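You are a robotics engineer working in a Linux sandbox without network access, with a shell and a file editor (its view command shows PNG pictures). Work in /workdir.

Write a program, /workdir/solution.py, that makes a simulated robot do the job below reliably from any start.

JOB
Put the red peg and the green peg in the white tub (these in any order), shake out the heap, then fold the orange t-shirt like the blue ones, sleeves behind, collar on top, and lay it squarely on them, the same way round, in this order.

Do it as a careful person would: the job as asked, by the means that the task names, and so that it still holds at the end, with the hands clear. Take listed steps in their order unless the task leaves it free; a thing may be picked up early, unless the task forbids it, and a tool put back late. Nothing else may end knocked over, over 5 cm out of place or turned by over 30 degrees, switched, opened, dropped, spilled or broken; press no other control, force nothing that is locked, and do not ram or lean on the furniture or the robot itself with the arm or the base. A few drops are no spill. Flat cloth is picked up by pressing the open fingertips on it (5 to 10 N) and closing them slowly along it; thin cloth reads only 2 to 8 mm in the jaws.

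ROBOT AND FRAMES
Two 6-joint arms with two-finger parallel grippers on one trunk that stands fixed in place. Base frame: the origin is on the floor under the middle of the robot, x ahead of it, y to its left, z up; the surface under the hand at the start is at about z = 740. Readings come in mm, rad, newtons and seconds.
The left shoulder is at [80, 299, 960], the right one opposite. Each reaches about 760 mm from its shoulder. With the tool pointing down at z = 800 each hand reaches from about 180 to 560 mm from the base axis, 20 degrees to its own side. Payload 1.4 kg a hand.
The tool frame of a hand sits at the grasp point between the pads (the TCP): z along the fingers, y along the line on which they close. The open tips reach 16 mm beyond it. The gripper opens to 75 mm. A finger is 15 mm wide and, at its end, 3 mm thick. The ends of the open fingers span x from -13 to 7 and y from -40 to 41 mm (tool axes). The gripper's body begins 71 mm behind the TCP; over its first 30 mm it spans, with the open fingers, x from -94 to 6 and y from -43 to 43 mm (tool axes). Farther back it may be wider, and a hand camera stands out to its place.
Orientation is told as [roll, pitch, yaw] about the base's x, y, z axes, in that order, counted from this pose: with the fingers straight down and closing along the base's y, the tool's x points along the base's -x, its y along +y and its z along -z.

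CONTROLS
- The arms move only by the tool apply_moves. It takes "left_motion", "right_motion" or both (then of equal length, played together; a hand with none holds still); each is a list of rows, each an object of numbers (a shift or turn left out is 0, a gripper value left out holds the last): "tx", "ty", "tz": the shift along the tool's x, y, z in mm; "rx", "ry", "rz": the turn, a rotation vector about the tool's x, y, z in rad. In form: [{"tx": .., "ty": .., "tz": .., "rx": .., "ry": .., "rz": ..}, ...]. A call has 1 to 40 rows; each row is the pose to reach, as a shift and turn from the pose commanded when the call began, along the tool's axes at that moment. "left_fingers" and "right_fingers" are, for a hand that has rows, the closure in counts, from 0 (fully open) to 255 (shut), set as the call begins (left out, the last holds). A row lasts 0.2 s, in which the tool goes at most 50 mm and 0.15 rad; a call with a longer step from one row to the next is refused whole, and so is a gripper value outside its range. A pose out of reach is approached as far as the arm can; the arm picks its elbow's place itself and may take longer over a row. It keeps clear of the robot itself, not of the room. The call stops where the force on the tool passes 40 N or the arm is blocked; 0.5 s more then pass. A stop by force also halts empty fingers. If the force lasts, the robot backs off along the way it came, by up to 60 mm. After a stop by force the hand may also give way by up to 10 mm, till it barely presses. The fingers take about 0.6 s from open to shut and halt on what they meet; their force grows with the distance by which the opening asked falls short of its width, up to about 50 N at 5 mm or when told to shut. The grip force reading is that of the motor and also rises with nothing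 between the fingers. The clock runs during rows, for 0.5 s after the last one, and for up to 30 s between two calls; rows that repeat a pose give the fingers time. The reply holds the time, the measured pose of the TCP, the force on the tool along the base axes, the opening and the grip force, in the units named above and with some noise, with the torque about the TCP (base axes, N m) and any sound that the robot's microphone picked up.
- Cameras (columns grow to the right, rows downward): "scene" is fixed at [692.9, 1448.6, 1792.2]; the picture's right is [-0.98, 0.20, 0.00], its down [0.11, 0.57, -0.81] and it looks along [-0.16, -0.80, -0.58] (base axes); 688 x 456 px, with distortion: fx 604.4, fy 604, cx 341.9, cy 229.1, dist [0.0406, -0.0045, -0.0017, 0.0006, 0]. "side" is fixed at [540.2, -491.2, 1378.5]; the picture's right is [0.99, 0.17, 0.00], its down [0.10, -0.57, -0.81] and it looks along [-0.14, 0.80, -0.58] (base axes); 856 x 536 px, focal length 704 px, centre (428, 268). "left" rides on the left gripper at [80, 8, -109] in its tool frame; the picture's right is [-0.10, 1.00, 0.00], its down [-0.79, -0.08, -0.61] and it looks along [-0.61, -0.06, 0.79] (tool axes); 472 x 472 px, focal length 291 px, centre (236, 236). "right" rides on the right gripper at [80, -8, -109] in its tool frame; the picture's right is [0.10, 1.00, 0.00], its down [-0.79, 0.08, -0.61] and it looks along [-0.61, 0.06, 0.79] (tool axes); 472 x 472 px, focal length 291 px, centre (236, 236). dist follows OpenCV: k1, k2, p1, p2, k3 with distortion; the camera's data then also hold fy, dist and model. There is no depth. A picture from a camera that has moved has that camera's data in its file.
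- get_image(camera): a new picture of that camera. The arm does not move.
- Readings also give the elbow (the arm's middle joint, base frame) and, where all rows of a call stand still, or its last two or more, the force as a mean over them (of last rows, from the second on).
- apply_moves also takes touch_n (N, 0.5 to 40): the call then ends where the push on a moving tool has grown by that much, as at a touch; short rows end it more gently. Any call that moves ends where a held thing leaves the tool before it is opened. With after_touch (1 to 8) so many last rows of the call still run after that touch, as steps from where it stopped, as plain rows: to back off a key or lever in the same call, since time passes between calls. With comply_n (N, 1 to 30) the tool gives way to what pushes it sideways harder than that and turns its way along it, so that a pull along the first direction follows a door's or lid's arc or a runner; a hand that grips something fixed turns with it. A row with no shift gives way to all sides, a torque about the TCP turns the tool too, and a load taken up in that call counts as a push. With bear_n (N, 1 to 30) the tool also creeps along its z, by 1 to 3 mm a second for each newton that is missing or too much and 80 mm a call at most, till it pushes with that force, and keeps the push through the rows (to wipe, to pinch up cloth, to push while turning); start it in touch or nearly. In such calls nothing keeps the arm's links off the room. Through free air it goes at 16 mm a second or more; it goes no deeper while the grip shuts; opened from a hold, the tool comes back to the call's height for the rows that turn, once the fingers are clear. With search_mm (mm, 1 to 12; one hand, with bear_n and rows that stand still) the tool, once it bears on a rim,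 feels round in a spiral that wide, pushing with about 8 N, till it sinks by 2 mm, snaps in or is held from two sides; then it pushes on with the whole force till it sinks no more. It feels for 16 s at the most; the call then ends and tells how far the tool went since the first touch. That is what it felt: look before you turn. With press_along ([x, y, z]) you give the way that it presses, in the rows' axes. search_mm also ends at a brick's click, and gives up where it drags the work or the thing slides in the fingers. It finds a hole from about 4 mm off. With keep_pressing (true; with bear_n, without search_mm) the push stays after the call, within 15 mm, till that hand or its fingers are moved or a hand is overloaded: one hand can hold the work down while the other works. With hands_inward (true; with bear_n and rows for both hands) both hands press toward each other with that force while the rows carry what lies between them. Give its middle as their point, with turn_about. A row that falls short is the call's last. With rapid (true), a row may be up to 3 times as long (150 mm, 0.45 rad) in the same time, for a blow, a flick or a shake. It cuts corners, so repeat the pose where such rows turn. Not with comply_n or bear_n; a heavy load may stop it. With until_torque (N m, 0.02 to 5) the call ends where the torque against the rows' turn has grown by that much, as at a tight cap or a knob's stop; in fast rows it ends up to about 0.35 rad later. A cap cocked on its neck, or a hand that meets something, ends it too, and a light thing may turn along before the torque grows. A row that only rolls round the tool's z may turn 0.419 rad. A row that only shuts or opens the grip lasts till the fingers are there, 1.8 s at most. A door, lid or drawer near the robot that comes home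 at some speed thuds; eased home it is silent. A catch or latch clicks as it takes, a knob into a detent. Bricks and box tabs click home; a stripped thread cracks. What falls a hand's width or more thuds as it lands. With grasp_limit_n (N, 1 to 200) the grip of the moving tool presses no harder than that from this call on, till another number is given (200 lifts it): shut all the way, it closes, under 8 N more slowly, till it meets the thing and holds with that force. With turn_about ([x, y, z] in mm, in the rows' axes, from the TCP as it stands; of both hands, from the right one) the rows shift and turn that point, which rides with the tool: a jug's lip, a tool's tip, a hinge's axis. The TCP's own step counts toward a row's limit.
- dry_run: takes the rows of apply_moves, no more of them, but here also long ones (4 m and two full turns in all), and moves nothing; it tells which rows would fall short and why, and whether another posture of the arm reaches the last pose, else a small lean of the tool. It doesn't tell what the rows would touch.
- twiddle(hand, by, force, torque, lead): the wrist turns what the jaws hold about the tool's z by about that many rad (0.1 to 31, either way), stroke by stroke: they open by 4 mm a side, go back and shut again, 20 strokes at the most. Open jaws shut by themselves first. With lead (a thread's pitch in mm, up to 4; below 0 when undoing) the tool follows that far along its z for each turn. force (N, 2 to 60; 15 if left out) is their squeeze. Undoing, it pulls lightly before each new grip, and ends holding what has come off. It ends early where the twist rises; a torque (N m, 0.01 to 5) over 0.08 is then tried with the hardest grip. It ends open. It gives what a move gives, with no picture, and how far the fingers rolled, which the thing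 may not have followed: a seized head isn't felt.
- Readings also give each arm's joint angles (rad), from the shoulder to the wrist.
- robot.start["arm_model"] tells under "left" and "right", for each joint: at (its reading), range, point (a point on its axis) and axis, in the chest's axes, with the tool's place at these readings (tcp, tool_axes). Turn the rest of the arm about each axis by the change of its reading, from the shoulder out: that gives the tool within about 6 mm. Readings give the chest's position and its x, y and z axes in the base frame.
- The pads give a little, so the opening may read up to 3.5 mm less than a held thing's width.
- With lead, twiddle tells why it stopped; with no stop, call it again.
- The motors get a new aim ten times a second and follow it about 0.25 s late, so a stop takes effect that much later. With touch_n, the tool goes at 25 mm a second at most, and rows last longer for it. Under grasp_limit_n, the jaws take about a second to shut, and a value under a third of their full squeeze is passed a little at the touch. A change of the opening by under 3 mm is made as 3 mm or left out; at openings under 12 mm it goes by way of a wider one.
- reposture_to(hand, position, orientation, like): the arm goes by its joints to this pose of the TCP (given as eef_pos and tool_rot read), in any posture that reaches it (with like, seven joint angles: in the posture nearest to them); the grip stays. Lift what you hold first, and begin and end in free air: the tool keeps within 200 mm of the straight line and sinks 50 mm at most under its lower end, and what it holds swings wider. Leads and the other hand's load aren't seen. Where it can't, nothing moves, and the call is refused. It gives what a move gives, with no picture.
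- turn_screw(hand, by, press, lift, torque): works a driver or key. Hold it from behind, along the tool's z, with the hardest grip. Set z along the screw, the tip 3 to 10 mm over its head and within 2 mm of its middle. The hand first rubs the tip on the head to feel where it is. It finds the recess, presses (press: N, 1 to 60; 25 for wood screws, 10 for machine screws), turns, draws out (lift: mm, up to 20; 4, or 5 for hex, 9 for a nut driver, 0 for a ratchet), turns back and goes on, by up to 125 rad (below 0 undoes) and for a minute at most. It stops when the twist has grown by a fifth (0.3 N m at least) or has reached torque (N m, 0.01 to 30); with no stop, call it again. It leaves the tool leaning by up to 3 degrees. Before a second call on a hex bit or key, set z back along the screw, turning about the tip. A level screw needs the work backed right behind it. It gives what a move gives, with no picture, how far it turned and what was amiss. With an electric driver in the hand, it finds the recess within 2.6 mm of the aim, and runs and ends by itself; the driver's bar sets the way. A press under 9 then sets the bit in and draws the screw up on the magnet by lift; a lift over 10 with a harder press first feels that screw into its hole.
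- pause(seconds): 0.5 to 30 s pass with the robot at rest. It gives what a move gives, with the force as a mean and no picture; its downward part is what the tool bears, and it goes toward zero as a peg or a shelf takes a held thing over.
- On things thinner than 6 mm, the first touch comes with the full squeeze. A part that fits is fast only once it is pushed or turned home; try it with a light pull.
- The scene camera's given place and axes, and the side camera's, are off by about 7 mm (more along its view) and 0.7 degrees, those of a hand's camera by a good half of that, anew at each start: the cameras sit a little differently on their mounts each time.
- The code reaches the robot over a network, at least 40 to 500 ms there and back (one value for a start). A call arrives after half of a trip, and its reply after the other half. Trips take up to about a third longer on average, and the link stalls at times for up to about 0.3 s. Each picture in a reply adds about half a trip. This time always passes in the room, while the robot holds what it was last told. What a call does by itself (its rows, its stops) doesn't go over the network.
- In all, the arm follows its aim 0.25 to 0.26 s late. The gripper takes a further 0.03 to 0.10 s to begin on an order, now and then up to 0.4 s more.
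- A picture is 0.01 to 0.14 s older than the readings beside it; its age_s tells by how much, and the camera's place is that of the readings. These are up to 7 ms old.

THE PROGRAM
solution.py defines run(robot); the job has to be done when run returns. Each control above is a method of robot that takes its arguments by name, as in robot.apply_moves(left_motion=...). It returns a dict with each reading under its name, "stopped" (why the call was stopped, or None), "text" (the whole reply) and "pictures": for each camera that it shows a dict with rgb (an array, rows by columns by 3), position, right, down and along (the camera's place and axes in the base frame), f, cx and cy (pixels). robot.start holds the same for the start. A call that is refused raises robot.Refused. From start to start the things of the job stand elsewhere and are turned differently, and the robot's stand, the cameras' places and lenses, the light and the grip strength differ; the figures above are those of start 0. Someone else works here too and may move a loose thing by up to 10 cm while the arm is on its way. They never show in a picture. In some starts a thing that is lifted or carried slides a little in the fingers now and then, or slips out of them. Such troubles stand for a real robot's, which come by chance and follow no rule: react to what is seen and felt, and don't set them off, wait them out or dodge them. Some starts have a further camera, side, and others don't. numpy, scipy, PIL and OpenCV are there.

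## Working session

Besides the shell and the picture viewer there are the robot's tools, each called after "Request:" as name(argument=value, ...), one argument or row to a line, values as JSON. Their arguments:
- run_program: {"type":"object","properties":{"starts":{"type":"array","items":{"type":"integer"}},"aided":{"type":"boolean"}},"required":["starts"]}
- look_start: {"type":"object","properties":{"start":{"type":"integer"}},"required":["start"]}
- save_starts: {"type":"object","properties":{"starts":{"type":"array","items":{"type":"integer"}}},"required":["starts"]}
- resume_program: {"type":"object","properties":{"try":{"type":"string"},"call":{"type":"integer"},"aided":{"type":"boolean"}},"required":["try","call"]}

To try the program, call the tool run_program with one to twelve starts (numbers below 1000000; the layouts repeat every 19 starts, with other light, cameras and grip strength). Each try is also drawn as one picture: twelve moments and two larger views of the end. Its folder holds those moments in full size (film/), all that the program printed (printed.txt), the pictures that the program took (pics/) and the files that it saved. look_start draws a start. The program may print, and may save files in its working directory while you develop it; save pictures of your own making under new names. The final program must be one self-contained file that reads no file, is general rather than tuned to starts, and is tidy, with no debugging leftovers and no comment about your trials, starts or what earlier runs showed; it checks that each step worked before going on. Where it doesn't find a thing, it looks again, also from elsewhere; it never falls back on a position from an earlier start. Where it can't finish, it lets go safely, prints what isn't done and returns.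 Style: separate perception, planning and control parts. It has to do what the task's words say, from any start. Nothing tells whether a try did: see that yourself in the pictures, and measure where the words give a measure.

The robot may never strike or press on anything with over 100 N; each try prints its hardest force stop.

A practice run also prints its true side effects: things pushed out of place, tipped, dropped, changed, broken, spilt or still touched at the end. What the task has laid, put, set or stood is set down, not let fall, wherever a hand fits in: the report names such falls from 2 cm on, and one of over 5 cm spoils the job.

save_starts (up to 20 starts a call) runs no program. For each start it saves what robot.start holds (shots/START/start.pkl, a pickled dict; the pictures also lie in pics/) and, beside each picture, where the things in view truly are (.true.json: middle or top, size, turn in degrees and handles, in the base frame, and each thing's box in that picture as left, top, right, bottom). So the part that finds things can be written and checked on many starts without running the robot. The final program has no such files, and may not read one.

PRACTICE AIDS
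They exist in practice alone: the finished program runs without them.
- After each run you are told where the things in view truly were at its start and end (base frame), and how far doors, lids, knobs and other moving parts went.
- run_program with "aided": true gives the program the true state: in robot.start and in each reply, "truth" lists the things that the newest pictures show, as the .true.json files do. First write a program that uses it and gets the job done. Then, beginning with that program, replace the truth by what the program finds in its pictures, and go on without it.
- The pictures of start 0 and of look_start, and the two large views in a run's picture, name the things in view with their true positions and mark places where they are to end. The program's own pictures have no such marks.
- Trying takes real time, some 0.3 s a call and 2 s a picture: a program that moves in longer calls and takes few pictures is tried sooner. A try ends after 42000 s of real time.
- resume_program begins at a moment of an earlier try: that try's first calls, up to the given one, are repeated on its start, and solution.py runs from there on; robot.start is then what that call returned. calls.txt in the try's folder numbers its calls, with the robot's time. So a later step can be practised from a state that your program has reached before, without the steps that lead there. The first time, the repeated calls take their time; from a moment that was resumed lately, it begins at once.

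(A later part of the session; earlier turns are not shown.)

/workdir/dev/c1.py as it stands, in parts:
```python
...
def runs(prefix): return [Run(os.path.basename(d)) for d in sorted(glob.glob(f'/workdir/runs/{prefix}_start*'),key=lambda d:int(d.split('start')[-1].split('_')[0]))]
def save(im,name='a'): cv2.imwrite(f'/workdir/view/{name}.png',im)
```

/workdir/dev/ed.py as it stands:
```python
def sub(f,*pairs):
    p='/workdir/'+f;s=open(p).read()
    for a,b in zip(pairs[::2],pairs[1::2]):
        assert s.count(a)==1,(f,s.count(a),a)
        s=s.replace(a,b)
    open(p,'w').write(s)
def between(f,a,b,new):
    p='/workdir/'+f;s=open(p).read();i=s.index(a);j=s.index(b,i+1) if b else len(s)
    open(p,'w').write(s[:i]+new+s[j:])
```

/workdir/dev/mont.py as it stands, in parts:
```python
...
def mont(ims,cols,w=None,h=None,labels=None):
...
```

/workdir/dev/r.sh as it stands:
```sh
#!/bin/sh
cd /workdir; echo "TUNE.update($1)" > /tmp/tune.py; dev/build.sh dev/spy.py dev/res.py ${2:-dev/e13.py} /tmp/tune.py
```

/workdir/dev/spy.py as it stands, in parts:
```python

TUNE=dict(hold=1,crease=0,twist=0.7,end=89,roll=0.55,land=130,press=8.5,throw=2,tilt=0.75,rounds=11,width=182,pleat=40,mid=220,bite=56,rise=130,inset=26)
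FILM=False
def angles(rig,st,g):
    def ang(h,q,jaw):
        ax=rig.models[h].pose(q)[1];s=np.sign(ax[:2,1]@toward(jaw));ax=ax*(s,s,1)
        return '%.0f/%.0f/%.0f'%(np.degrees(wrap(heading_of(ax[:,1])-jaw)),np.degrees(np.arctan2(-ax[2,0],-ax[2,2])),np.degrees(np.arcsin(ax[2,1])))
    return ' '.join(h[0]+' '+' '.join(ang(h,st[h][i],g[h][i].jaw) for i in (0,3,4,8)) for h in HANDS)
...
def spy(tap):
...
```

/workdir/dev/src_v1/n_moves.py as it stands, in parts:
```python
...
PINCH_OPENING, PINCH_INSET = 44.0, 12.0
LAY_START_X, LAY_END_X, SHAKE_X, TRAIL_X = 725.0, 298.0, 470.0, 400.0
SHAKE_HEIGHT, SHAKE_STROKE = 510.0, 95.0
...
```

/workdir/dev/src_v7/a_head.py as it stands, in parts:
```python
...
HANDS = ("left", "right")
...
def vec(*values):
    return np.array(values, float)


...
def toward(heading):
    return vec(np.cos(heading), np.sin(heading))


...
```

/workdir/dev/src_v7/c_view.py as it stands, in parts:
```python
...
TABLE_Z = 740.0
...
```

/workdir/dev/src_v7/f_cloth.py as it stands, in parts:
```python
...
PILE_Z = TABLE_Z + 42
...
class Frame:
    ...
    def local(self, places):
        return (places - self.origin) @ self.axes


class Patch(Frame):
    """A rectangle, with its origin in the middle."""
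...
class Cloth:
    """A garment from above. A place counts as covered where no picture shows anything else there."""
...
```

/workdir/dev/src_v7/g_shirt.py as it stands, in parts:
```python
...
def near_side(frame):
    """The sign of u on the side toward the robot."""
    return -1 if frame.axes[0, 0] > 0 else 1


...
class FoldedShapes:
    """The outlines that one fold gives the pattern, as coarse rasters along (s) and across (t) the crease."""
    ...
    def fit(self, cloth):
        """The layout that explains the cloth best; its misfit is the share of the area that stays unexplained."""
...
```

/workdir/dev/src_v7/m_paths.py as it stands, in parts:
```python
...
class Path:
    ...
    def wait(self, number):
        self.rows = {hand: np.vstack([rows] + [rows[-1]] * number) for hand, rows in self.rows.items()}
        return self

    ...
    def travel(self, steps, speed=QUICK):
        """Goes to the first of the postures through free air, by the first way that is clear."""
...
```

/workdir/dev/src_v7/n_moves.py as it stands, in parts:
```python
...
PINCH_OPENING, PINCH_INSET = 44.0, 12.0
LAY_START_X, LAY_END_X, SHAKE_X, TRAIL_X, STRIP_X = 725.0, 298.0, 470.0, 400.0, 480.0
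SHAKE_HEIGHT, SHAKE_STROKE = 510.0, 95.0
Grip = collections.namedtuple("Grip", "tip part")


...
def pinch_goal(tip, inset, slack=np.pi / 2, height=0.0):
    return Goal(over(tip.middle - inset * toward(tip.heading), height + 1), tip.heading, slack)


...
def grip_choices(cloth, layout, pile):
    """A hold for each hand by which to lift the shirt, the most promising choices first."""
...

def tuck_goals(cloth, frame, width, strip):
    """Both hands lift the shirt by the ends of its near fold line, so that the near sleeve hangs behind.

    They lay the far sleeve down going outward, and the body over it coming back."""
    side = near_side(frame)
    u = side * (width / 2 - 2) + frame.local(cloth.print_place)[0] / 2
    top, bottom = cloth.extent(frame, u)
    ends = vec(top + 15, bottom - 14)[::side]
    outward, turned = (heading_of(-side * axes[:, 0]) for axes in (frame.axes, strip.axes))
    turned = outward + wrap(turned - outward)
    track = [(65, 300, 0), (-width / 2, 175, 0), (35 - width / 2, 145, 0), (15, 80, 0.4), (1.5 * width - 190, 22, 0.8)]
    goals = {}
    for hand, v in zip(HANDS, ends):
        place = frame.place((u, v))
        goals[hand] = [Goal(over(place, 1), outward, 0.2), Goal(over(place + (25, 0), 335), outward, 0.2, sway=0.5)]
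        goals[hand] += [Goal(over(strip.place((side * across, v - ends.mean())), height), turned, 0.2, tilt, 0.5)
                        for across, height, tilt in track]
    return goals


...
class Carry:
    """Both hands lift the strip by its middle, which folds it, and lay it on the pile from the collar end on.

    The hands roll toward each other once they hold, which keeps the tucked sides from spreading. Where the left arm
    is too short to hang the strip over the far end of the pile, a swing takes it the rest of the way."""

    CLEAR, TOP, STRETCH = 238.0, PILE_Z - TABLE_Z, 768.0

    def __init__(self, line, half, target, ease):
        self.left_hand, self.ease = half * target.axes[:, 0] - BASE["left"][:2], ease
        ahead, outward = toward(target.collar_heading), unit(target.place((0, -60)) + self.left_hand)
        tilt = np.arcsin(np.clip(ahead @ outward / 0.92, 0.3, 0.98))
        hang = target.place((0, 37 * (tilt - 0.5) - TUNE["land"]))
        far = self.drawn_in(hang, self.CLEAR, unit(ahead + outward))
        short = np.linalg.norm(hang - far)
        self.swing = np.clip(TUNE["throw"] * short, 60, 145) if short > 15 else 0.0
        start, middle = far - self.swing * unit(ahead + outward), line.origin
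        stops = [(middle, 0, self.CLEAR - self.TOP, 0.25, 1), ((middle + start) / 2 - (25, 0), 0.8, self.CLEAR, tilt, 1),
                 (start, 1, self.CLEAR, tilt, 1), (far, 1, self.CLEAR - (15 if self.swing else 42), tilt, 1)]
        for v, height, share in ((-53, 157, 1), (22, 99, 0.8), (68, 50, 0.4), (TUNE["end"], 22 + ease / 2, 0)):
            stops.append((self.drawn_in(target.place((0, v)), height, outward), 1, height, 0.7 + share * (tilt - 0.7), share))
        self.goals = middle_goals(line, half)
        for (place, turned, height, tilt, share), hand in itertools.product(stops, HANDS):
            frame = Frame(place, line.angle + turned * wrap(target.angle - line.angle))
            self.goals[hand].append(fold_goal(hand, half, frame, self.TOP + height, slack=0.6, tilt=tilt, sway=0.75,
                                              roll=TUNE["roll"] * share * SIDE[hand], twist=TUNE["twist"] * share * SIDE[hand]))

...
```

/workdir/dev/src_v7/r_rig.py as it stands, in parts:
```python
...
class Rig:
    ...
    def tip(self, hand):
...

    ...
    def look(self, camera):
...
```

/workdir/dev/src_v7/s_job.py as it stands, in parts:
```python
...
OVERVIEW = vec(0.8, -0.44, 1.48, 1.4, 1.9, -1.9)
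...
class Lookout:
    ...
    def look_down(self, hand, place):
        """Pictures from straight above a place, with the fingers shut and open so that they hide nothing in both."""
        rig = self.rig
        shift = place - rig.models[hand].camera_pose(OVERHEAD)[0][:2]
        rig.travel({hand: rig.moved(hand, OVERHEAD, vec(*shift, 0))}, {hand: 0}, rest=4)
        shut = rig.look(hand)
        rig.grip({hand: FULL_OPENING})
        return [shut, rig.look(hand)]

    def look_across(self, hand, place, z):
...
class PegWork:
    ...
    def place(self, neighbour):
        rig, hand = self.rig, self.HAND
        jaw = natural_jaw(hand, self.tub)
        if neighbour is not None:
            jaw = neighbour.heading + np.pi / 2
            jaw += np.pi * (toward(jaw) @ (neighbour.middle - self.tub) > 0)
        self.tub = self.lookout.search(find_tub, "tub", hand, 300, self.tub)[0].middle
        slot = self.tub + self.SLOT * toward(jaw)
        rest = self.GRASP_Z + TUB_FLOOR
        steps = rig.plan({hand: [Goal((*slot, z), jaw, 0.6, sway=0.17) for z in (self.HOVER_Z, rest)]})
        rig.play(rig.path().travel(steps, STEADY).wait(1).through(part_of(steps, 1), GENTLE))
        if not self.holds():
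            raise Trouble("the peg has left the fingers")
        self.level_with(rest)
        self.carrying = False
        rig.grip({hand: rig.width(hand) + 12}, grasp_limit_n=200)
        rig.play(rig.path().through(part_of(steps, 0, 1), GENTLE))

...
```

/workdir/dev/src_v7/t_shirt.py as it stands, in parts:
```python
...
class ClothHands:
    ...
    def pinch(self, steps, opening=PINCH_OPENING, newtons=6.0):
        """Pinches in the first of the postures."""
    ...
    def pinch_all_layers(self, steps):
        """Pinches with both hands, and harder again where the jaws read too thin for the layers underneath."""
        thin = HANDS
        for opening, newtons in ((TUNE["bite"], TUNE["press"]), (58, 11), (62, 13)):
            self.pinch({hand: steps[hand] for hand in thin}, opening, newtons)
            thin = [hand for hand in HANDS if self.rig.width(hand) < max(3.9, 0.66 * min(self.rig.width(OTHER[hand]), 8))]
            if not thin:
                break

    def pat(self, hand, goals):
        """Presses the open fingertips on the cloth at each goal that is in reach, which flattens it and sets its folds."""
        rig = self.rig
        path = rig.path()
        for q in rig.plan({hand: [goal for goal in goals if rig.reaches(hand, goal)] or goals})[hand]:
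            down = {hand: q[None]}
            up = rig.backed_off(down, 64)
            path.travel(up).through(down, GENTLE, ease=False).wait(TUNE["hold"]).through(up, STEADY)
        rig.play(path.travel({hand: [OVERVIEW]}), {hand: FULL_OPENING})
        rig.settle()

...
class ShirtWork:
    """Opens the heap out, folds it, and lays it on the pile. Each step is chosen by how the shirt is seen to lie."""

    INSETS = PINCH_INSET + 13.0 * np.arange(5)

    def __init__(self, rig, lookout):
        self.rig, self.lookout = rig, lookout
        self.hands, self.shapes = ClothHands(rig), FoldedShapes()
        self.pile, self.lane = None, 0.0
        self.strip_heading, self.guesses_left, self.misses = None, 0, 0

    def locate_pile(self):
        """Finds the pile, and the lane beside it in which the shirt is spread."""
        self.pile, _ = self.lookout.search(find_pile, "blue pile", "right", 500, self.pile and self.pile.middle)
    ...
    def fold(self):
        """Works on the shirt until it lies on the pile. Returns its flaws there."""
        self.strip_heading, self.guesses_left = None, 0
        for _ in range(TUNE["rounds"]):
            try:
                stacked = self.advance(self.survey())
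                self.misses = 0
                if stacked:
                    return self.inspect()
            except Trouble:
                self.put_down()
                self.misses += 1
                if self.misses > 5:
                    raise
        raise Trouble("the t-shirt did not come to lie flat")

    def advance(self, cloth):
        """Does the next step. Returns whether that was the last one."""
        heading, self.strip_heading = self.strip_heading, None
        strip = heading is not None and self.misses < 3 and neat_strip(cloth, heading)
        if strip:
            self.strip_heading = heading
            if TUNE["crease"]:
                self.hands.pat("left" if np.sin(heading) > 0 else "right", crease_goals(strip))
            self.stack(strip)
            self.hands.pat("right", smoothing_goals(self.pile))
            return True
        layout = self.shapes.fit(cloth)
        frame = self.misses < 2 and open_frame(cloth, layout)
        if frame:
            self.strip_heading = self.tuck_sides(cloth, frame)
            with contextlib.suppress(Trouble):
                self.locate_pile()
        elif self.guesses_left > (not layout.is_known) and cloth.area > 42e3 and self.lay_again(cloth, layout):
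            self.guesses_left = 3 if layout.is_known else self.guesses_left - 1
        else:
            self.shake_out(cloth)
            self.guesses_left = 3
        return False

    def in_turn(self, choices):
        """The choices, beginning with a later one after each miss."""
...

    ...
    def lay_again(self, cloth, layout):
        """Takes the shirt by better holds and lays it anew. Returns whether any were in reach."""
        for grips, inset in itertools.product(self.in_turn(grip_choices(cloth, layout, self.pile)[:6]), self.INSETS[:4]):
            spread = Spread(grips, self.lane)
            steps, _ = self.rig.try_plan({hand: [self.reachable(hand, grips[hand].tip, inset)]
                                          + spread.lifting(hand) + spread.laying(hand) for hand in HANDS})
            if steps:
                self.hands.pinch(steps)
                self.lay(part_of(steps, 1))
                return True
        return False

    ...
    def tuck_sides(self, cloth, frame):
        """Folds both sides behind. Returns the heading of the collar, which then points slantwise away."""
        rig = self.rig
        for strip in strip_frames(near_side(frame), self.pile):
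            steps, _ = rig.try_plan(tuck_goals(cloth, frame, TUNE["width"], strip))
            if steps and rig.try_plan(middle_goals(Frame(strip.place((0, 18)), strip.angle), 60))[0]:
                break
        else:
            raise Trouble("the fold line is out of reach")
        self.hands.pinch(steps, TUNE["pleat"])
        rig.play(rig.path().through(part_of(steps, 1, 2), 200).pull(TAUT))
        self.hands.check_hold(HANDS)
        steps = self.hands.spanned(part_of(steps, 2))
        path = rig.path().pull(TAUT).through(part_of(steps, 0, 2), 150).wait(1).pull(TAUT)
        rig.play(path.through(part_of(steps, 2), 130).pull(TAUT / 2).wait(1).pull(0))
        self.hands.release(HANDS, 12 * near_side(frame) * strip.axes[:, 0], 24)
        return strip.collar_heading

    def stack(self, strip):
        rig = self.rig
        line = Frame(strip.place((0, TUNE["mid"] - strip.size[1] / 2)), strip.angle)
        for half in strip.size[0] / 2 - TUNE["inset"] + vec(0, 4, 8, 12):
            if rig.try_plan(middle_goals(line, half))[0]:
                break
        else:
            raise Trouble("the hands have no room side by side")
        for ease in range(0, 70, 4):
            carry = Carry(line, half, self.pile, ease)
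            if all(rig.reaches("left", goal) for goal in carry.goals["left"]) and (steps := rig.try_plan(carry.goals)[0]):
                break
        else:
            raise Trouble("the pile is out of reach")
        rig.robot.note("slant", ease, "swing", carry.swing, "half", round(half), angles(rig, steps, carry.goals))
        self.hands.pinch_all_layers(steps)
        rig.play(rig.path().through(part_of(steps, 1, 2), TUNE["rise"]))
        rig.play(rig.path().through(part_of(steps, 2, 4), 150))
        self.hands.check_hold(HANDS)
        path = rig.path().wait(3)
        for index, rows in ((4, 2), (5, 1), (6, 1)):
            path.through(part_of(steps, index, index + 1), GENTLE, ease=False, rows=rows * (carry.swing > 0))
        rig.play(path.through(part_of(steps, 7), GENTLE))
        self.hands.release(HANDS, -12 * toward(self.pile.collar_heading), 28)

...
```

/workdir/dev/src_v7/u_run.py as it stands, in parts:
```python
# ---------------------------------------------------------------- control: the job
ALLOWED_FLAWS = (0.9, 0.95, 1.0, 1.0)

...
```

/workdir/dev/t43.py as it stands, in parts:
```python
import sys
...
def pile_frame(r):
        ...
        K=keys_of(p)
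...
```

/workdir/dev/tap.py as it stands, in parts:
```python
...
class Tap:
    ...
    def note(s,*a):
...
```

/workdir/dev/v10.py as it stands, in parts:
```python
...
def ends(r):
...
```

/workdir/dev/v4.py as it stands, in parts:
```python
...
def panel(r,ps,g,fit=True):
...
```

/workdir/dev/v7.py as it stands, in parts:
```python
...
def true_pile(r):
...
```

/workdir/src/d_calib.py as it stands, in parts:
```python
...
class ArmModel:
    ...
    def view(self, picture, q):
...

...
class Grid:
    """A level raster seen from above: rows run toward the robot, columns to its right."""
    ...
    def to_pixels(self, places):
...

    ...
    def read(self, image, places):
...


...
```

View /workdir/view/a.png

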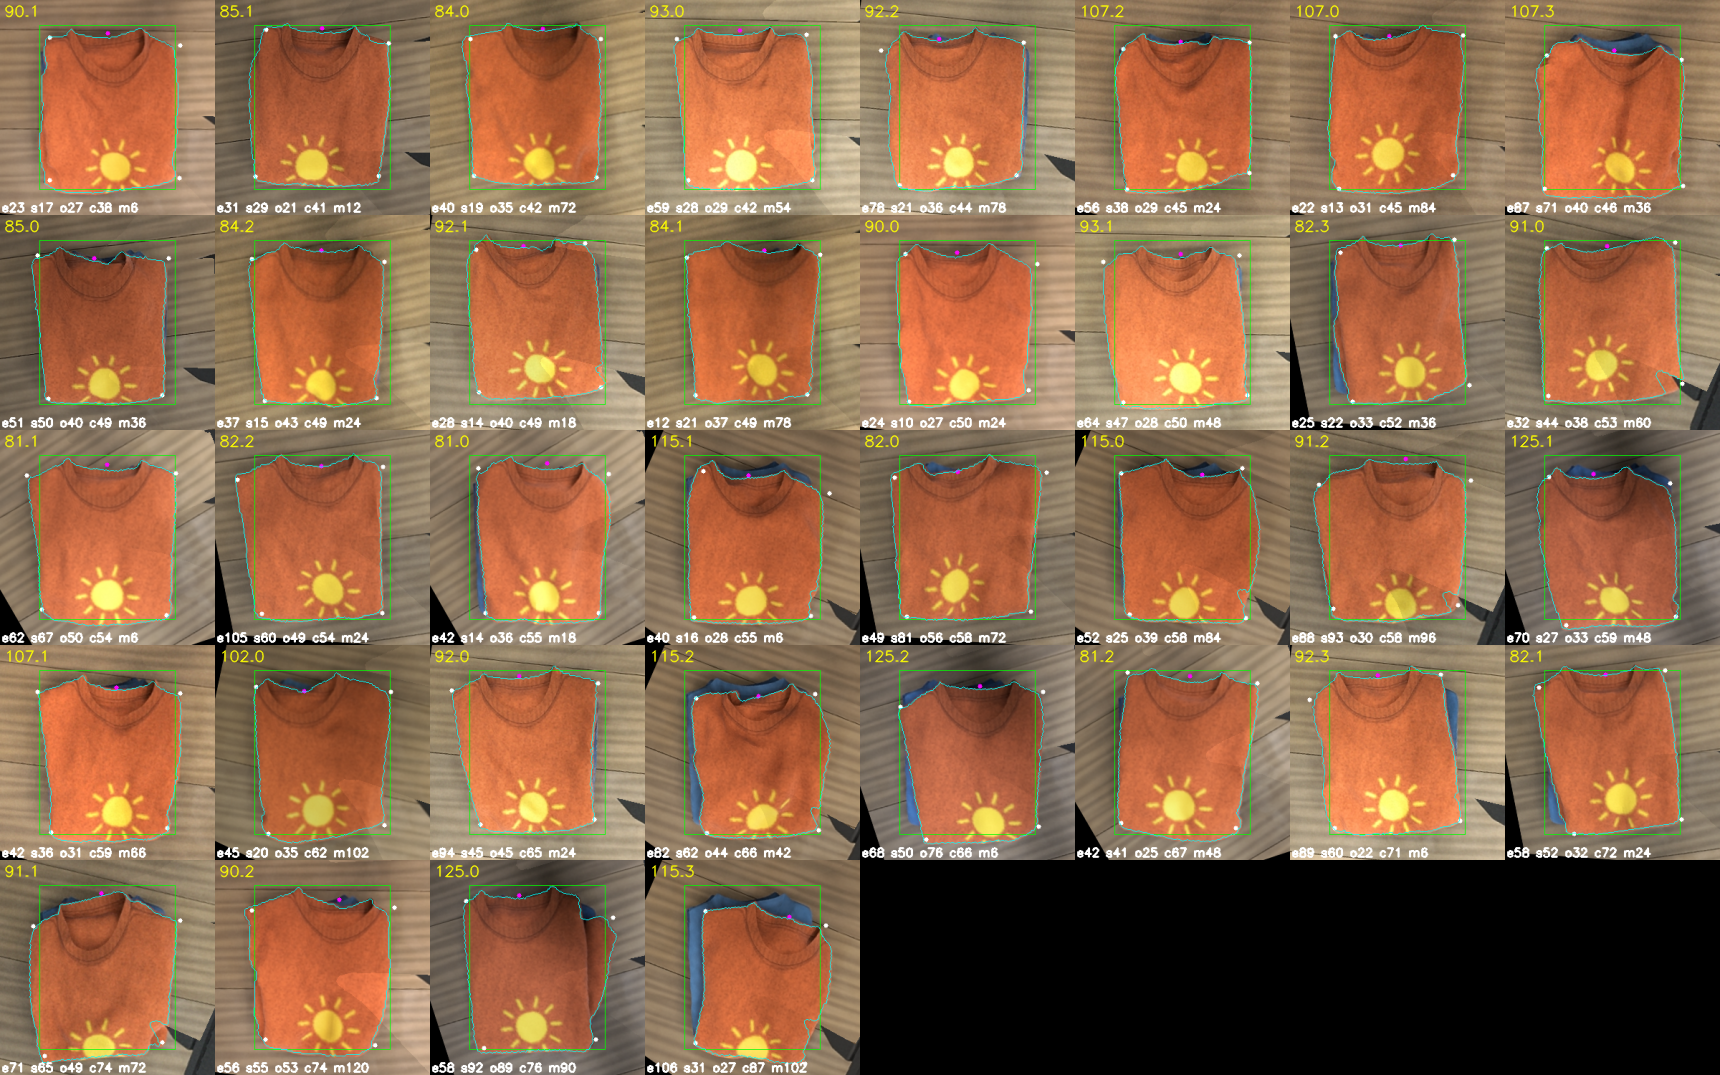

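```bash
cd /workdir && cat > dev/t73.py <<'E'
import sys
__name__='y';exec(open('/workdir/dev/v10.py').read())
R=[]
for r in runs(sys.argv[1]):
    N=open(r.dir+'/notes.txt').read()
    sw=re.findall(r'swing ([\d.]+)',N)
    for i,ps in enumerate(ends(r)):
        f=pile_frame(r);c=Cloth([r.view(p) for p in ps],z=793);uv=f.local(c.outline);lo,hi=np.percentile(uv,[1,99],axis=0)
        t=[t for t in ps[1]['truth'] if 'orange' in t['name']][0]
        row=[float(sw[0]),*lo,*hi,*f.local(vec(*t['centre'][:2])),*t['size'][:2]]
        if not R: print({k:v for k,v in t.items()}, true_pile(r))
        R.append(row);print(r.name[9:],i,np.round(row).astype(int))
R=np.array(R)
for m in (R[:,0]<1,(R[:,0]>1)&(R[:,0]<100),R[:,0]>100): print(R[m].mean(0).round(),R[m].std(0).round())
E
python3 dev/t73.py 040
```

```text
Traceback (most recent call last):
  File "/workdir/dev/t73.py", line 10, in <module>
    row=[float(sw[0]),*lo,*hi,*f.local(vec(*t['centre'][:2])),*t['size'][:2]]
                                                               ~^^^^^^^^
KeyError: 'size'
```

```bash
cd /workdir && sed -i "s/,\*t\['size'\]\[:2\]\]/]/" dev/t73.py && python3 dev/t73.py 040
```

```text
{'name': 'orange t-shirt', 'centre': [479.0, -383.0, 795.0], 'corners': [[514.0, -253.0, 776.0], [353.0, -362.0, 796.0], [432.0, -498.0, 786.0], [612.0, -406.0, 788.0]], 'top_z': 817.0, 'own_corners': [[547.0, -326.0, 786.0], [576.0, -376.0, 786.0], [503.0, -304.0, 790.0], [547.0, -390.0, 801.0]], 'lies_open': 0.27, 'neck': [570.0, -320.0, 783.0]} {'name': 'folded blue t-shirt', 'centre': [487.0, -383.0, 771.0], 'size': [189.0, 229.0, 21.0], 'yaw': -60.0, 'tilt': 0, 'foot_top_z': [761.0, 782.0]}
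81 0 [   0  -84 -111  101  120    4    7]
81 1 [   0 -110 -108   96  123    0    7]
81 2 [   0  -90 -115  105  124    5    4]
82 0 [   0 -107 -112  103  115    5    8]
82 1 [   0 -109 -120   93  114    5    2]
82 2 [   0 -121 -115   83  117   -6    8]
82 3 [   0  -88 -121   95  114    7    7]
84 0 [  60 -105 -116   89  108   -5    0]
84 1 [  60  -92 -112   93  112   -1    3]
84 2 [  60 -102 -108   85  117   -5    8]
85 0 [   0 -105 -103   82  114   -6    7]
85 1 [   0 -102 -115   94  110   -3   -1]
90 0 [   0  -99 -108   89  118    0    5]
90 1 [   0  -95 -109   98  119    3    7]
90 2 [   0 -109 -108   94  123   -3   10]
91 0 [   0 -102 -118   98  113    2    1]
91 1 [   0 -109 -105   96  132    1   19]
91 2 [   0 -117 -107   96  118   -7    7]
92 0 [  76 -118 -118   82  112  -12    1]
92 1 [  76  -98 -118   92  107   -3    0]
92 2 [  76 -114 -107   79  116  -18    5]
92 3 [  76 -117 -118   87  115  -12    6]
93 0 [  60 -109 -110   87  115   -2    5]
93 1 [  60 -110 -105   90  121   -5    8]
102 0 [ 112  -95 -108   94  126    2   14]
107 0 [ 145  -97 -112   93  120    1   10]
107 1 [ 145  -95 -104  103  125    6   20]
107 2 [ 145  -94 -100   96  119    4   10]
107 3 [ 145 -106  -93  100  127   -4   24]
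115 0 [ 145  -88 -106  107  120    8   16]
115 1 [ 145  -90 -105   99  120    4   19]
115 2 [145 -84 -94 108 120  15  23]
115 3 [145 -80 -88 110 133  13  33]
125 0 [ 128 -103 -111  109  119   -2   12]
125 1 [ 128 -105  -97   91  128    0   21]
125 2 [128 -95 -98 106 127  17  19]
[   0. -103. -112.   95.  118.    0.    7.] [ 0. 10.  5.  6.  5.  4.  4.]
[  67. -107. -112.   87.  114.   -7.    4.] [8. 8. 5. 4. 4. 5. 3.]
[ 138.  -94. -101.  101.  124.    5.   18.] [11.  8.  7.  7.  4.  6.  6.]
```

```bash
cd /workdir && sed -n 1,60p dev/v7.py | cut -c1-220
```

```text
import sys
_m7=__name__;__name__='x';exec(open('/workdir/dev/v4.py').read())
def crop(r,p,pt,mm):
    v=r.view(p);R=int(min(mm*v.focal[0]/np.linalg.norm(pt-v.position),220));u,w=np.clip(v.project(pt).astype(int),R,np.array(v.rgb.shape[1::-1])-R);return v.rgb[max(w-R,0):w+R,max(u-R,0):u+R,::-1]
def true_pile(r):
    for p in r.pics[::-1]:
        for t in p['truth'] or []:
            if 'blue' in t['name'] and t['centre'][2]>760: return t
def endpic(r,p,R=170):
    t=true_pile(r);m=t['centre'];g=Grid((m[0]-R,m[0]+R),(m[1]-R+15,m[1]+R+15),1,790);im=ortho(r,p,g,False)
    f=Frame(vec(*m[:2]),np.radians([v for k,v in t.items() if 'turn' in k or 'yaw' in k][0]));cv2.polylines(im,[g.to_pixels(f.place(np.array([(1,1),(1,-1),(-1,-1),(-1,1)])*(94.5,114.5))).astype(np.int32)],1,(0,255,0),1,c
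    return im
def strippic(r,ps):
    c=Cloth([r.view(p) for p in ps]);m=(c.outline.max(0)+c.outline.min(0))/2;R=max(150,np.ptp(c.outline,axis=0).max()/2+15)
    return panel(r,ps,Grid((m[0]-R,m[0]+R),(m[1]-R,m[1]+R),R/165,750),False)[0]
if _m7=='__main__':
  ims=[];lab=[]
  for r in runs(sys.argv[1]):
    if sys.argv[2:] and r.name[9:] not in sys.argv[2:] or 'slant ' not in open(r.dir+'/notes.txt').read(): continue
    ps=states(r,'s')[-1];row=[strippic(r,ps)]
    for p in [p for p in r.pics if p['tag']=='x'+ps[0]['tag'][1:]][2:5]:
        t=(vec(*p['state']['right_eef_pos'])+p['state']['left_eef_pos'])/2;t[2]=max(t[2]-110,780);row.append(crop(r,p,t+(t[2]<800)*vec(80,0,0),170))
    e=[p for p in r.pics if p['tag']=='end']
    if e: row.append(endpic(r,e[-1]))
    ims+=(row+[row[0]*0]*5)[:5];lab+=[r.name[9:]]+['']*4
  save(mont(ims,5,280,280,lab))
```

```bash
cd /workdir && cat > dev/v15.py <<'E'
import sys
__name__='y';exec(open('/workdir/dev/v10.py').read())
ims=[];lab=[];S=FoldedShapes()
for n,s in ((102,3),(125,17),(125,18),(81,9),(84,2),(84,9),(84,10),(90,9),(90,10),(93,20)):
    r=Run('040_start%d'%n);ps=[p for p in r.pics if p['tag']=='s%d'%s]
    c=Cloth([r.view(p) for p in ps]);m=(c.outline.max(0)+c.outline.min(0))/2;R=np.ptp(c.outline,axis=0).max()/2+25
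    g=Grid((m[0]-R,m[0]+R),(m[1]-R,m[1]+R),R/200,745);im=panel(r,ps,g,False)[0]
    f=pile_frame(r);ch=grip_choices(c,S.fit(c),Patch(f.origin,f.angle,vec(189,229)))[int((n,s) in((125,18),(84,10),(90,10)))]
    for h in HANDS:
        go=pinch_goal(ch[h].tip,12);a=toward(go.jaw)*22
        cv2.line(im,*[g.to_pixels(go.point[:2]+k*a).astype(int).tolist() for k in (1,-1)],(0,255,0) if h=='left' else (255,0,0),2)
    ims.append(im);lab.append('%d %d %s'%(n,s,ch['left'].tip.middle.round()))
save(mont(ims,5,330,330,lab))
E
python3 dev/v15.py
```

```text
(no output)
```

View /workdir/view/a.png

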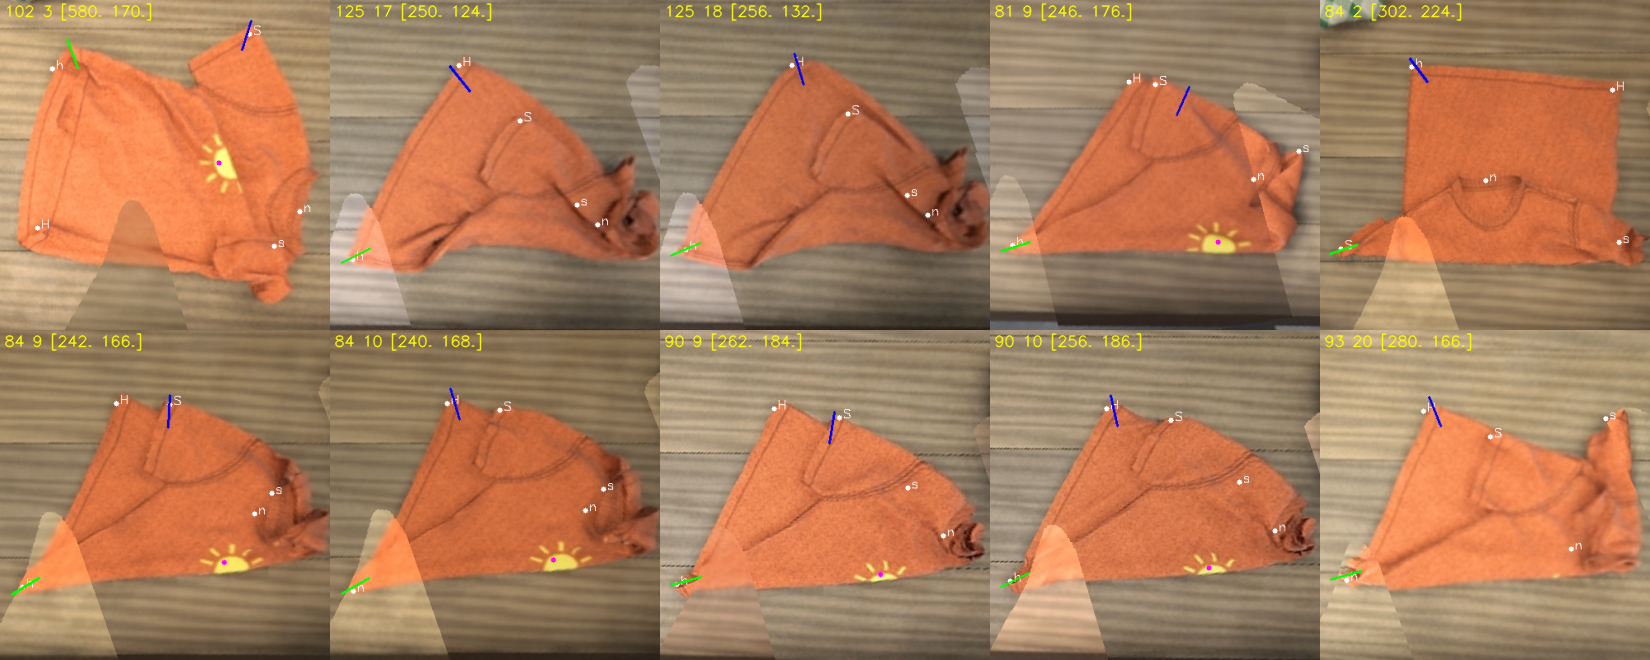

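```bash
cd /workdir && python3 - <<'E'
exec(open('/workdir/dev/ed.py').read())
sub('src/t_shirt.py',
 '((TUNE["bite"], TUNE["press"]), (58, 11), (62, 13))','((56, 8.5), (58, 11), (62, 13))',
 '.wait(TUNE["hold"])','.wait(1)',
 '''    INSETS = PINCH_INSET + 13.0 * np.arange(5)
''','''    INSETS = PINCH_INSET + 13.0 * np.arange(5)
    MOST_STEPS, MOST_MISSES = 32, 6
''',
 'range(TUNE["rounds"])','range(self.MOST_STEPS)',
 'if self.misses > 5:','if self.misses > self.MOST_MISSES:',
 '''            if TUNE["crease"]:
                self.hands.pat(''','''            self.hands.pat(''',
 '''        for grips, inset in itertools.product(self.in_turn(grip_choices(cloth, layout, self.pile)[:6]), self.INSETS[:4]):
''','''        choices = self.in_turn(grip_choices(cloth, layout, self.pile)[:6])
        for grips, inset in itertools.product(choices, self.INSETS[min(self.misses, 1):4]):
''',
 'tuck_goals(cloth, frame, TUNE["width"], strip)','tuck_goals(cloth, frame, strip)',
 'self.hands.pinch(steps, TUNE["pleat"])','self.hands.pinch(steps, opening=40)',
 'TUNE["mid"]','UPPER_HALF',
 'strip.size[0] / 2 - TUNE["inset"] + vec(0, 4, 8, 12)','strip.size[0] / 2 - vec(26, 22, 18, 14)',
 '''        rig.robot.note("slant", ease, "swing", carry.swing, "half", round(half), angles(rig, steps, carry.goals))
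''','',
 'TUNE["rise"]','130')
sub('src/n_moves.py',
 'SHAKE_X, TRAIL_X, STRIP_X = 725.0, 298.0, 470.0, 400.0, 480.0','SHAKE_X, TRAIL_X = 725.0, 298.0, 470.0, 400.0',
 '''SHAKE_HEIGHT, SHAKE_STROKE = 510.0, 95.0
''','''SHAKE_HEIGHT, SHAKE_STROKE = 510.0, 95.0
STRIP_WIDTH, UPPER_HALF = 182.0, 224.0
''',
 'def tuck_goals(cloth, frame, width, strip):','def tuck_goals(cloth, frame, strip):',
 '''    side = near_side(frame)
    u = side * (width / 2 - 2)''','''    side, half = near_side(frame), STRIP_WIDTH / 2
    u = side * (half - 2)''',
 '(-width / 2, 175, 0), (35 - width / 2, 145, 0), (15, 80, 0.4), (1.5 * width - 190, 22, 0.8)','(-half, 175, 0), (35 - half, 145, 0), (15, 80, 0.4), (half - 8, 22, 0.8)',
 '''    CLEAR, TOP, STRETCH = 238.0, PILE_Z - TABLE_Z, 768.0
''','''    CLEAR, TOP, STRETCH = 242.0, PILE_Z - TABLE_Z, 768.0
    ROLL, TWIST = 0.55, 0.7
''',
 'TUNE["land"]','132','TUNE["throw"]','2','TUNE["end"]','86',
 '(68, 50, 0.4)','(66, 50, 0.4)',
 'TUNE["roll"]','self.ROLL','TUNE["twist"]','self.TWIST')
sub('src/g_shirt.py','/ 0.22,','/ 0.16,')
sub('src/u_run.py','(0.9, 0.95, 1.0, 1.0)','(0.75, 0.8, 0.8, 0.85, 0.9, 1.0, 1.0)')
sub('src/s_job.py','''        return [shut, rig.look(hand)]
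''','''        opened = rig.look(hand)
        rig.travel({hand: [OVERVIEW]})
        return shut, opened
''')
between('dev/spy.py','TUNE=dict','def fmt','FILM=False\n')
E
grep -n TUNE src/*.py; awk 'length>120{print FILENAME": "FNR": "length}' src/*.py; cat dev/e5.py dev/tap.py; cat src/b_kin.py; sed -n 150,290p src/d_calib.py
```

```text
src/c_view.py: 93: 124
src/n_moves.py: 49: 126
src/n_moves.py: 94: 121
src/n_moves.py: 188: 121
src/n_moves.py: 191: 126
src/n_moves.py: 196: 122
src/n_moves.py: 201: 125
src/s_job.py: 53: 122
src/s_job.py: 113: 128
src/s_job.py: 141: 121
src/t_shirt.py: 34: 122
src/t_shirt.py: 39: 123
src/t_shirt.py: 112: 126
src/t_shirt.py: 245: 122
src/t_shirt.py: 275: 125
_run=run
ALLOWED_FLAWS=(1.0,)
def run(robot):
    tap=Tap(robot); spy(tap); tap.note(TUNE)
    try: _run(tap)
    except Exception:
        tap.note(traceback.format_exc()[-700:]); print('EXC')


import pickle, time as _time, traceback, os
class Tap:
    """dev only: logs every call"""
    def __init__(s, robot):
        s._r=robot; s.start=robot.start; s.Refused=robot.Refused; s.f=open('log2.pkl','wb'); s.t=open('notes.txt','w'); s.n=0; s.clock=robot.start['clock']; s.t0=_time.time(); s.truth=robot.start.get('truth')
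        s.put('start',{},robot.start)
    def put(s,name,kw,r):
        r=dict(r); r['pictures']={c:{k:v for k,v in p.items() if k!='rgb'} for c,p in (r.get('pictures') or {}).items()}
        pickle.dump((name,kw,r,_time.time()-s.t0,_time.process_time()),s.f); s.f.flush()
    def note(s,*a):
        with np.printoptions(precision=2,suppress=True,linewidth=200):
            print('[%d %.0fs %.0fm]'%(s.n,s.clock,(_time.time()-s.t0)/60),*a,file=s.t,flush=True)
    def keep(s,tag,obj):
        pickle.dump(('keep',{'tag':tag},{'obj':obj},_time.time()-s.t0,_time.process_time()),s.f); s.f.flush()
    def __getattr__(s,name):
        fn=getattr(s._r,name)
        def call(**kw):
            s.n+=1
            try: r=fn(**kw)
            except s.Refused as e:
                s.put(name,kw,{'refused':str(e)}); s.note('REFUSED',name,str(e)[:200]); raise
            s.clock=r.get('clock',s.clock); s.truth=r.get('truth') or s.truth
            if r.get('stopped'): s.note('STOP',r['stopped'])
            for line in r['text'].split('\n'):
                if 'short by' in line and name!='dry_run': s.note(line[:250])
            s.put(name,kw,r); return r
        return call
def keep_models(tap,rig): tap.keep('models',{h:dict(m.__dict__) for h,m in rig.models.items()})
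def start_no(): return int(os.getcwd().split('start')[-1].split('_')[0])


# ---------------------------------------------------------------- arm geometry (all of it takes stacks of poses)
BASE = {hand: vec(60.0, 300.0 * SIDE[hand], 960.0) for hand in HANDS}
SHOULDER_OUT, UPPER_ARM, FOREARM, FOREARM_RISE, WRIST_LINK = 20.0, 264.0, 245.0, 60.0, 74.0
WRIST_TO_TCP = vec(44.0, 0.0, 166.3)
TOOL_AHEAD = np.array([[0.0, 0.0, 1.0], [0.0, 1.0, 0.0], [-1.0, 0.0, 0.0]])
JOINT_LOW = vec(-2.58, -1.535, 0.42, -1.535, 0.035, -2.059)
JOINT_HIGH = vec(3.01, 2.059, 3.054, 1.535, 3.106, 2.059)
ARM_RADII = (45, 45, 45, 48, 56, 48, 45, 45, 45, 45, 45, 36, 42)
ELBOW_ROOM = np.r_[[10] * 8, [7] * 2, [0] * 15]
HAND_SPHERES = np.array([[-3, -18, 0, 16], [-3, 18, 0, 16], [-12, -26, -42, 24], [-12, 26, -42, 24],
                         [-20, -22, -85, 30], [-20, 22, -85, 30], [-68, -22, -85, 30], [-68, 22, -85, 30],
                         [-44, 0, -125, 34], [25, 0, -125, 14], [55, 0, -120, 14], [85, 0, -115, 22]], float)


def rot(axis, angles):
    matrix = np.zeros(np.shape(angles) + (3, 3))
    i, j = (axis + 1) % 3, (axis + 2) % 3
    matrix[..., axis, axis] = 1
    matrix[..., i, i] = matrix[..., j, j] = np.cos(angles)
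    matrix[..., j, i] = np.sin(angles)
    matrix[..., i, j] = -matrix[..., j, i]
    return matrix


def flat_turn(angles):
    return rot(2, angles)[..., :2, :2]


def attitude(jaw, lean=0.0, tilt=0.0):
    """Tool axes: the jaws close along a line with the heading jaw that rises by tilt; the fingers lean about it."""
    return rot(2, jaw - np.pi / 2) @ rot(0, tilt) @ rot(1, -lean) @ TOOL_DOWN


def links(hand, q):
    """The shoulder, elbow, wrist bend, wrist centre, wrist motor and TCP, and the tool's axes."""
    s = SIDE[hand]
    q = np.moveaxis(q, -1, 0)
    heading = rot(2, -s * q[0])
    fore = heading @ rot(1, q[1] + q[2] - np.pi / 2)
    last = fore @ rot(1, q[3])
    axes = last @ rot(2, s * (q[4] - np.pi / 2)) @ rot(0, -s * q[5]) @ TOOL_AHEAD
    shoulder = BASE[hand] + heading[..., 0] * SHOULDER_OUT
    elbow = shoulder + (heading @ rot(1, q[1]))[..., 2] * UPPER_ARM
    bend = elbow + fore @ vec(FOREARM, 0, FOREARM_RISE)
    wrist = bend + last[..., 0] * WRIST_LINK
    return (shoulder, elbow, bend, wrist, wrist + last[..., 2] * 70, wrist + axes @ WRIST_TO_TCP), axes


def forward(hand, q):
    points, axes = links(hand, q)
    return points[-1], axes


def inverse(hand, pos, axes):
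    """Joint angles for a tool pose; they hold NaN where the wrist lies beyond the arm's length."""
    s = SIDE[hand]
    x, y, z = np.moveaxis(pos - axes @ WRIST_TO_TCP - BASE[hand], -1, 0)
    heading = np.arctan2(y, x)
    local = rot(2, -heading) @ axes @ TOOL_AHEAD.T
    pitch = np.arctan2(-local[..., 2, 0], local[..., 0, 0])
    swing = np.arcsin(np.clip(local[..., 1, 0], -1, 1))
    roll = np.arctan2(-local[..., 1, 2], local[..., 1, 1])
    out = np.hypot(x, y) - SHOULDER_OUT - WRIST_LINK * np.cos(pitch)
    rise = z + WRIST_LINK * np.sin(pitch)
    fore = np.hypot(FOREARM, FOREARM_RISE)
    cos_bend = (out ** 2 + rise ** 2 - UPPER_ARM ** 2 - fore ** 2) / (2 * UPPER_ARM * fore)
    bend = np.arccos(np.where(np.abs(cos_bend) > 1, np.nan, cos_bend))
    shoulder = np.arctan2(out, rise) - np.arctan2(fore * np.sin(bend), UPPER_ARM + fore * cos_bend)
    elbow = bend + np.arctan2(FOREARM_RISE, FOREARM)
    return np.stack([-s * heading, shoulder, elbow, pitch - shoulder - elbow + np.pi / 2,
                     np.pi / 2 + s * swing, -s * roll], -1)


def joint_room(q):
    """How far the nearest joint is from its stop, in rad; negative out of reach."""
    return np.nan_to_num(np.minimum(q - JOINT_LOW, JOINT_HIGH - q).min(-1), nan=-1.0)


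def hull_spheres(hand, q):
    """Centres and radii of spheres that enclose the arm, from the shoulder outward."""
    (shoulder, elbow, bend, wrist, motor, tcp), axes = links(hand, q)
    chain = [*np.linspace(shoulder, elbow, 5), *(np.linspace(elbow, bend, 6)[1:] + 15 * UP), bend, wrist, motor]
    gripper = tcp[..., None, :] + HAND_SPHERES[:, :3] @ np.swapaxes(axes, -1, -2)
    return np.concatenate([np.stack(chain, -2), gripper], -2), np.r_[ARM_RADII, HAND_SPHERES[:, 3]]


def arm_gap(q_left, q_right):
    (a, radii), (b, _) = hull_spheres("left", q_left), hull_spheres("right", q_right)
    radii = radii + ELBOW_ROOM
    squares = (a ** 2).sum(-1)[..., None] + (b ** 2).sum(-1)[..., None, :] - 2 * a @ np.swapaxes(b, -1, -2)
    return (np.sqrt(np.abs(squares)) - radii[:, None] - radii).min((-1, -2))
        things = []
        for _ in range(2):
            things = self.thing_pairs()
            self.adjust(things)
        agree = 0.0
        for reach in (14, 7, 4):
            grain = self.grain_pairs(reach)
            errors = self.adjust(things + grain)[len(things):]
            agree = float(np.mean(errors < 2.0)) if grain else 0.0
        return agree

    def place_views(self):
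        for view, play in zip(self.views, self.play):
            self.models[view.camera].correct(view, play)

    def ray(self, index, point):
        return self.views[index].axes @ (point - self.views[index].position)

    def thing_pairs(self):
        seen = {}
        for index, view in enumerate(self.views):
            colours = view.colours()
            heap = grow(shrink((colours.orange | colours.yellow) & (colours.light > 50), 2), 2)
            kinds = ((colours.red, 10, (500, 4000), 3), (colours.green, 10, (500, 4000), 3),
                     (heap, 35, (15e3, 9e4), 12), (colours.blue, 32, (3e4, 9e4), 8))
            for kind, (mask, height, areas, spread) in enumerate(kinds):
                for hull in whole_things(view, mask, TABLE_Z + height, areas)[:1]:
                    point = vec(*cv2.minAreaRect(hull)[0], TABLE_Z + height)
                    seen.setdefault((kind, point[2], spread), []).append((index, self.ray(index, point)))
        return [(a, b, ray_a, ray_b, z, np.eye(2) / (spread * np.sqrt(len(sights))))
                for (_, z, spread), sights in seen.items() for a, ray_a in sights for b, ray_b in sights if a < b]

    def grain(self, view):
        colours, points = view.colours(), self.grid.points
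        bare = shrink(grow(colours.wood, 1) & ~view.hidden & (colours.light < 250), 5)
        away = points - view.position
        sharp = (away ** 2).sum(-1) / np.abs(away[..., 2]) < 4.0 * view.focal[0]
        weight = ((view.sample(bare, points) > 0.99) & sharp).astype(np.float32)

        def smooth(image, along, across):
            spread = {"ksize": (0, 0), "sigmaX": along, "sigmaY": across}
            return cv2.GaussianBlur(image * weight, **spread) / (cv2.GaussianBlur(weight, **spread) + 1e-4)

        shade = view.sample(np.log(view.rgb.mean(-1) + 5), points)
        detail = smooth(shade, 1.5, 1.0) - smooth(shade, 7, 7)
        return np.clip(detail - 0.8 * smooth(detail, 10, 0.3), -0.025, 0.025) * weight, weight > 0

    def grain_pairs(self, reach):
        grains = [self.grain(view) for view in self.views]
        half, wide = self.PATCH, self.PATCH + reach
        pairs = []
        for row in range(wide, self.grid.shape[0] - wide, 28):
            for col in range(wide, self.grid.shape[1] - wide, 28):
                patch = np.s_[row - half:row + half + 1, col - half:col + half + 1]
                window = np.s_[row - wide:row + wide + 1, col - wide:col + wide + 1]
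                seeing = [i for i, (_, valid) in enumerate(grains) if valid[patch].mean() > 0.8]
                for a, b in itertools.combinations(seeing, 2):
                    peak = self.peak(cv2.matchTemplate(grains[b][0][window], grains[a][0][patch], cv2.TM_CCORR_NORMED))
                    if peak:
                        point = self.grid.points[row, col]
                        match = point - self.grid.step * vec(*(peak[0] - reach), 0)
                        pairs.append((a, b, self.ray(a, point), self.ray(b, match), TABLE_Z, peak[1]))
        return pairs

    @staticmethod
    def peak(scores):
        """The place of a clear best score, and a weight matrix from how sharp it is."""
        _, best, _, (j, i) = cv2.minMaxLoc(scores)
        if best < 0.55 or min(i, j) == 0 or max(i, j) == len(scores) - 1:
            return None
        s = scores[i - 1:i + 2, j - 1:j + 2].astype(float)
        mixed = (s[0, 2] + s[2, 0] - s[0, 0] - s[2, 2]) / 4
        curve = np.array([[2 * best - s[0, 1] - s[2, 1], mixed], [mixed, 2 * best - s[1, 0] - s[1, 2]]])
        if np.linalg.det(curve) < 1e-7:
            return None
        place = vec(i, j) + np.linalg.solve(curve, vec(s[2, 1] - s[0, 1], s[1, 2] - s[1, 0]) / 2)
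        return place, np.linalg.cholesky(curve / (1.02 - best)).T

    def adjust(self, pairs):
        """Robust least squares over the models and each picture's joint play; returns each pair's error."""
        if not pairs:
            return np.zeros(0)
        first, second, rays_a, rays_b, levels, weights = (np.array(column) for column in zip(*pairs))
        size = 18 + self.play.size
        for _ in range(8):
            poses = [self.nudged_poses(index) for index in range(len(self.views))]
            places, frames = np.array([p for p, _ in poses]), np.array([a for _, a in poses])
            a, height_a = self.landing(places[first], frames[first], rays_a, levels)
            b, height_b = self.landing(places[second], frames[second], rays_b, levels)
            height = height_a[:, :1] + height_b[:, :1]
            # Misses are scaled by the cameras' height, or shrinking the whole scene would lessen them.
            by_a = (a - b[:, :1]) * (height / (height_a + height_b[:, :1]))[..., None] @ weights.transpose(0, 2, 1)
            by_b = (a[:, :1] - b) * (height / (height_a[:, :1] + height_b))[..., None] @ weights.transpose(0, 2, 1)
            miss = by_a[:, 0]
            errors = np.linalg.norm(miss, axis=1)
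            scaled = errors / max(2 * np.percentile(errors, 35), 1.0)
            trust = 1 / np.sqrt(1 + scaled ** 2) / (1 + (scaled / 4) ** 2)
            slopes = np.zeros((len(pairs), size, 2))
            each = np.arange(len(pairs))[:, None]
            start = np.array([9 * HANDS.index(view.camera) for view in self.views])
            for index, nudged in ((first, by_a), (second, by_b)):
                slope = (nudged[:, 1:] - nudged[:, :1]) * 1e5 * trust[:, None, None]
                slopes[each, start[index, None] + np.arange(9)] += slope
                slopes[each, 18 + 6 * index[:, None] + np.arange(6)] += slope[:, :6]
            prior_slopes, prior_miss = self.priors(size)
            slopes = np.vstack([slopes.transpose(0, 2, 1).reshape(-1, size), prior_slopes])
            miss = np.r_[(miss * trust[:, None]).ravel(), prior_miss]
            step = -np.linalg.solve(slopes.T @ slopes, slopes.T @ miss)
            for model, change in zip(self.models.values(), step[:18].reshape(2, 9)):
                model.offsets, model.shift = model.offsets + change[:6], model.shift + change[6:]
            self.play += step[18:].reshape(-1, 6)
        self.place_views()
        return errors

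    def nudged_poses(self, index):
        view = self.views[index]
        nudges = np.vstack([np.zeros(9), 1e-5 * np.eye(9)])
        places, frames = self.models[view.camera].camera_pose(view.joints + self.play[index] + nudges[:, :6])
        return places + nudges[:, 6:], frames

    @staticmethod
    def landing(places, frames, rays, levels):
        ways = np.einsum("mi,mnij->mnj", rays, frames)
        heights = places[..., 2] - levels[:, None]
        return places[..., :2] - ways[..., :2] * (heights / ways[..., 2])[..., None], heights

    def priors(self, size):
        slopes, miss = np.zeros((size, size)), np.zeros(size)
        for at, (hand, model) in zip((0, 9), self.models.items()):
            slopes[at:at + 6, at:at + 6] = np.diag(1 / self.OFFSET_SPREAD)
            miss[at:at + 6] = model.offsets / self.OFFSET_SPREAD
            working = vec(420, 230 * SIDE[hand], 850)
            q = inverse(hand, working, TOOL_DOWN) + model.offsets
            tcp = forward(hand, q)[0]
            lever = (forward(hand, q + 1e-5 * np.eye(6))[0] - tcp).T * 1e5
            slopes[at + 6:at + 9, at:at + 9] = np.c_[lever, np.eye(3)] / self.TIP_SPREAD
            miss[at + 6:at + 9] = (tcp + model.shift - working) / self.TIP_SPREAD
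        slopes[18:, 18:] = np.diag(np.tile(1 / self.PLAY_SPREAD, len(self.views)))
        miss[18:] = (self.play / self.PLAY_SPREAD).ravel()
        return slopes, miss
```

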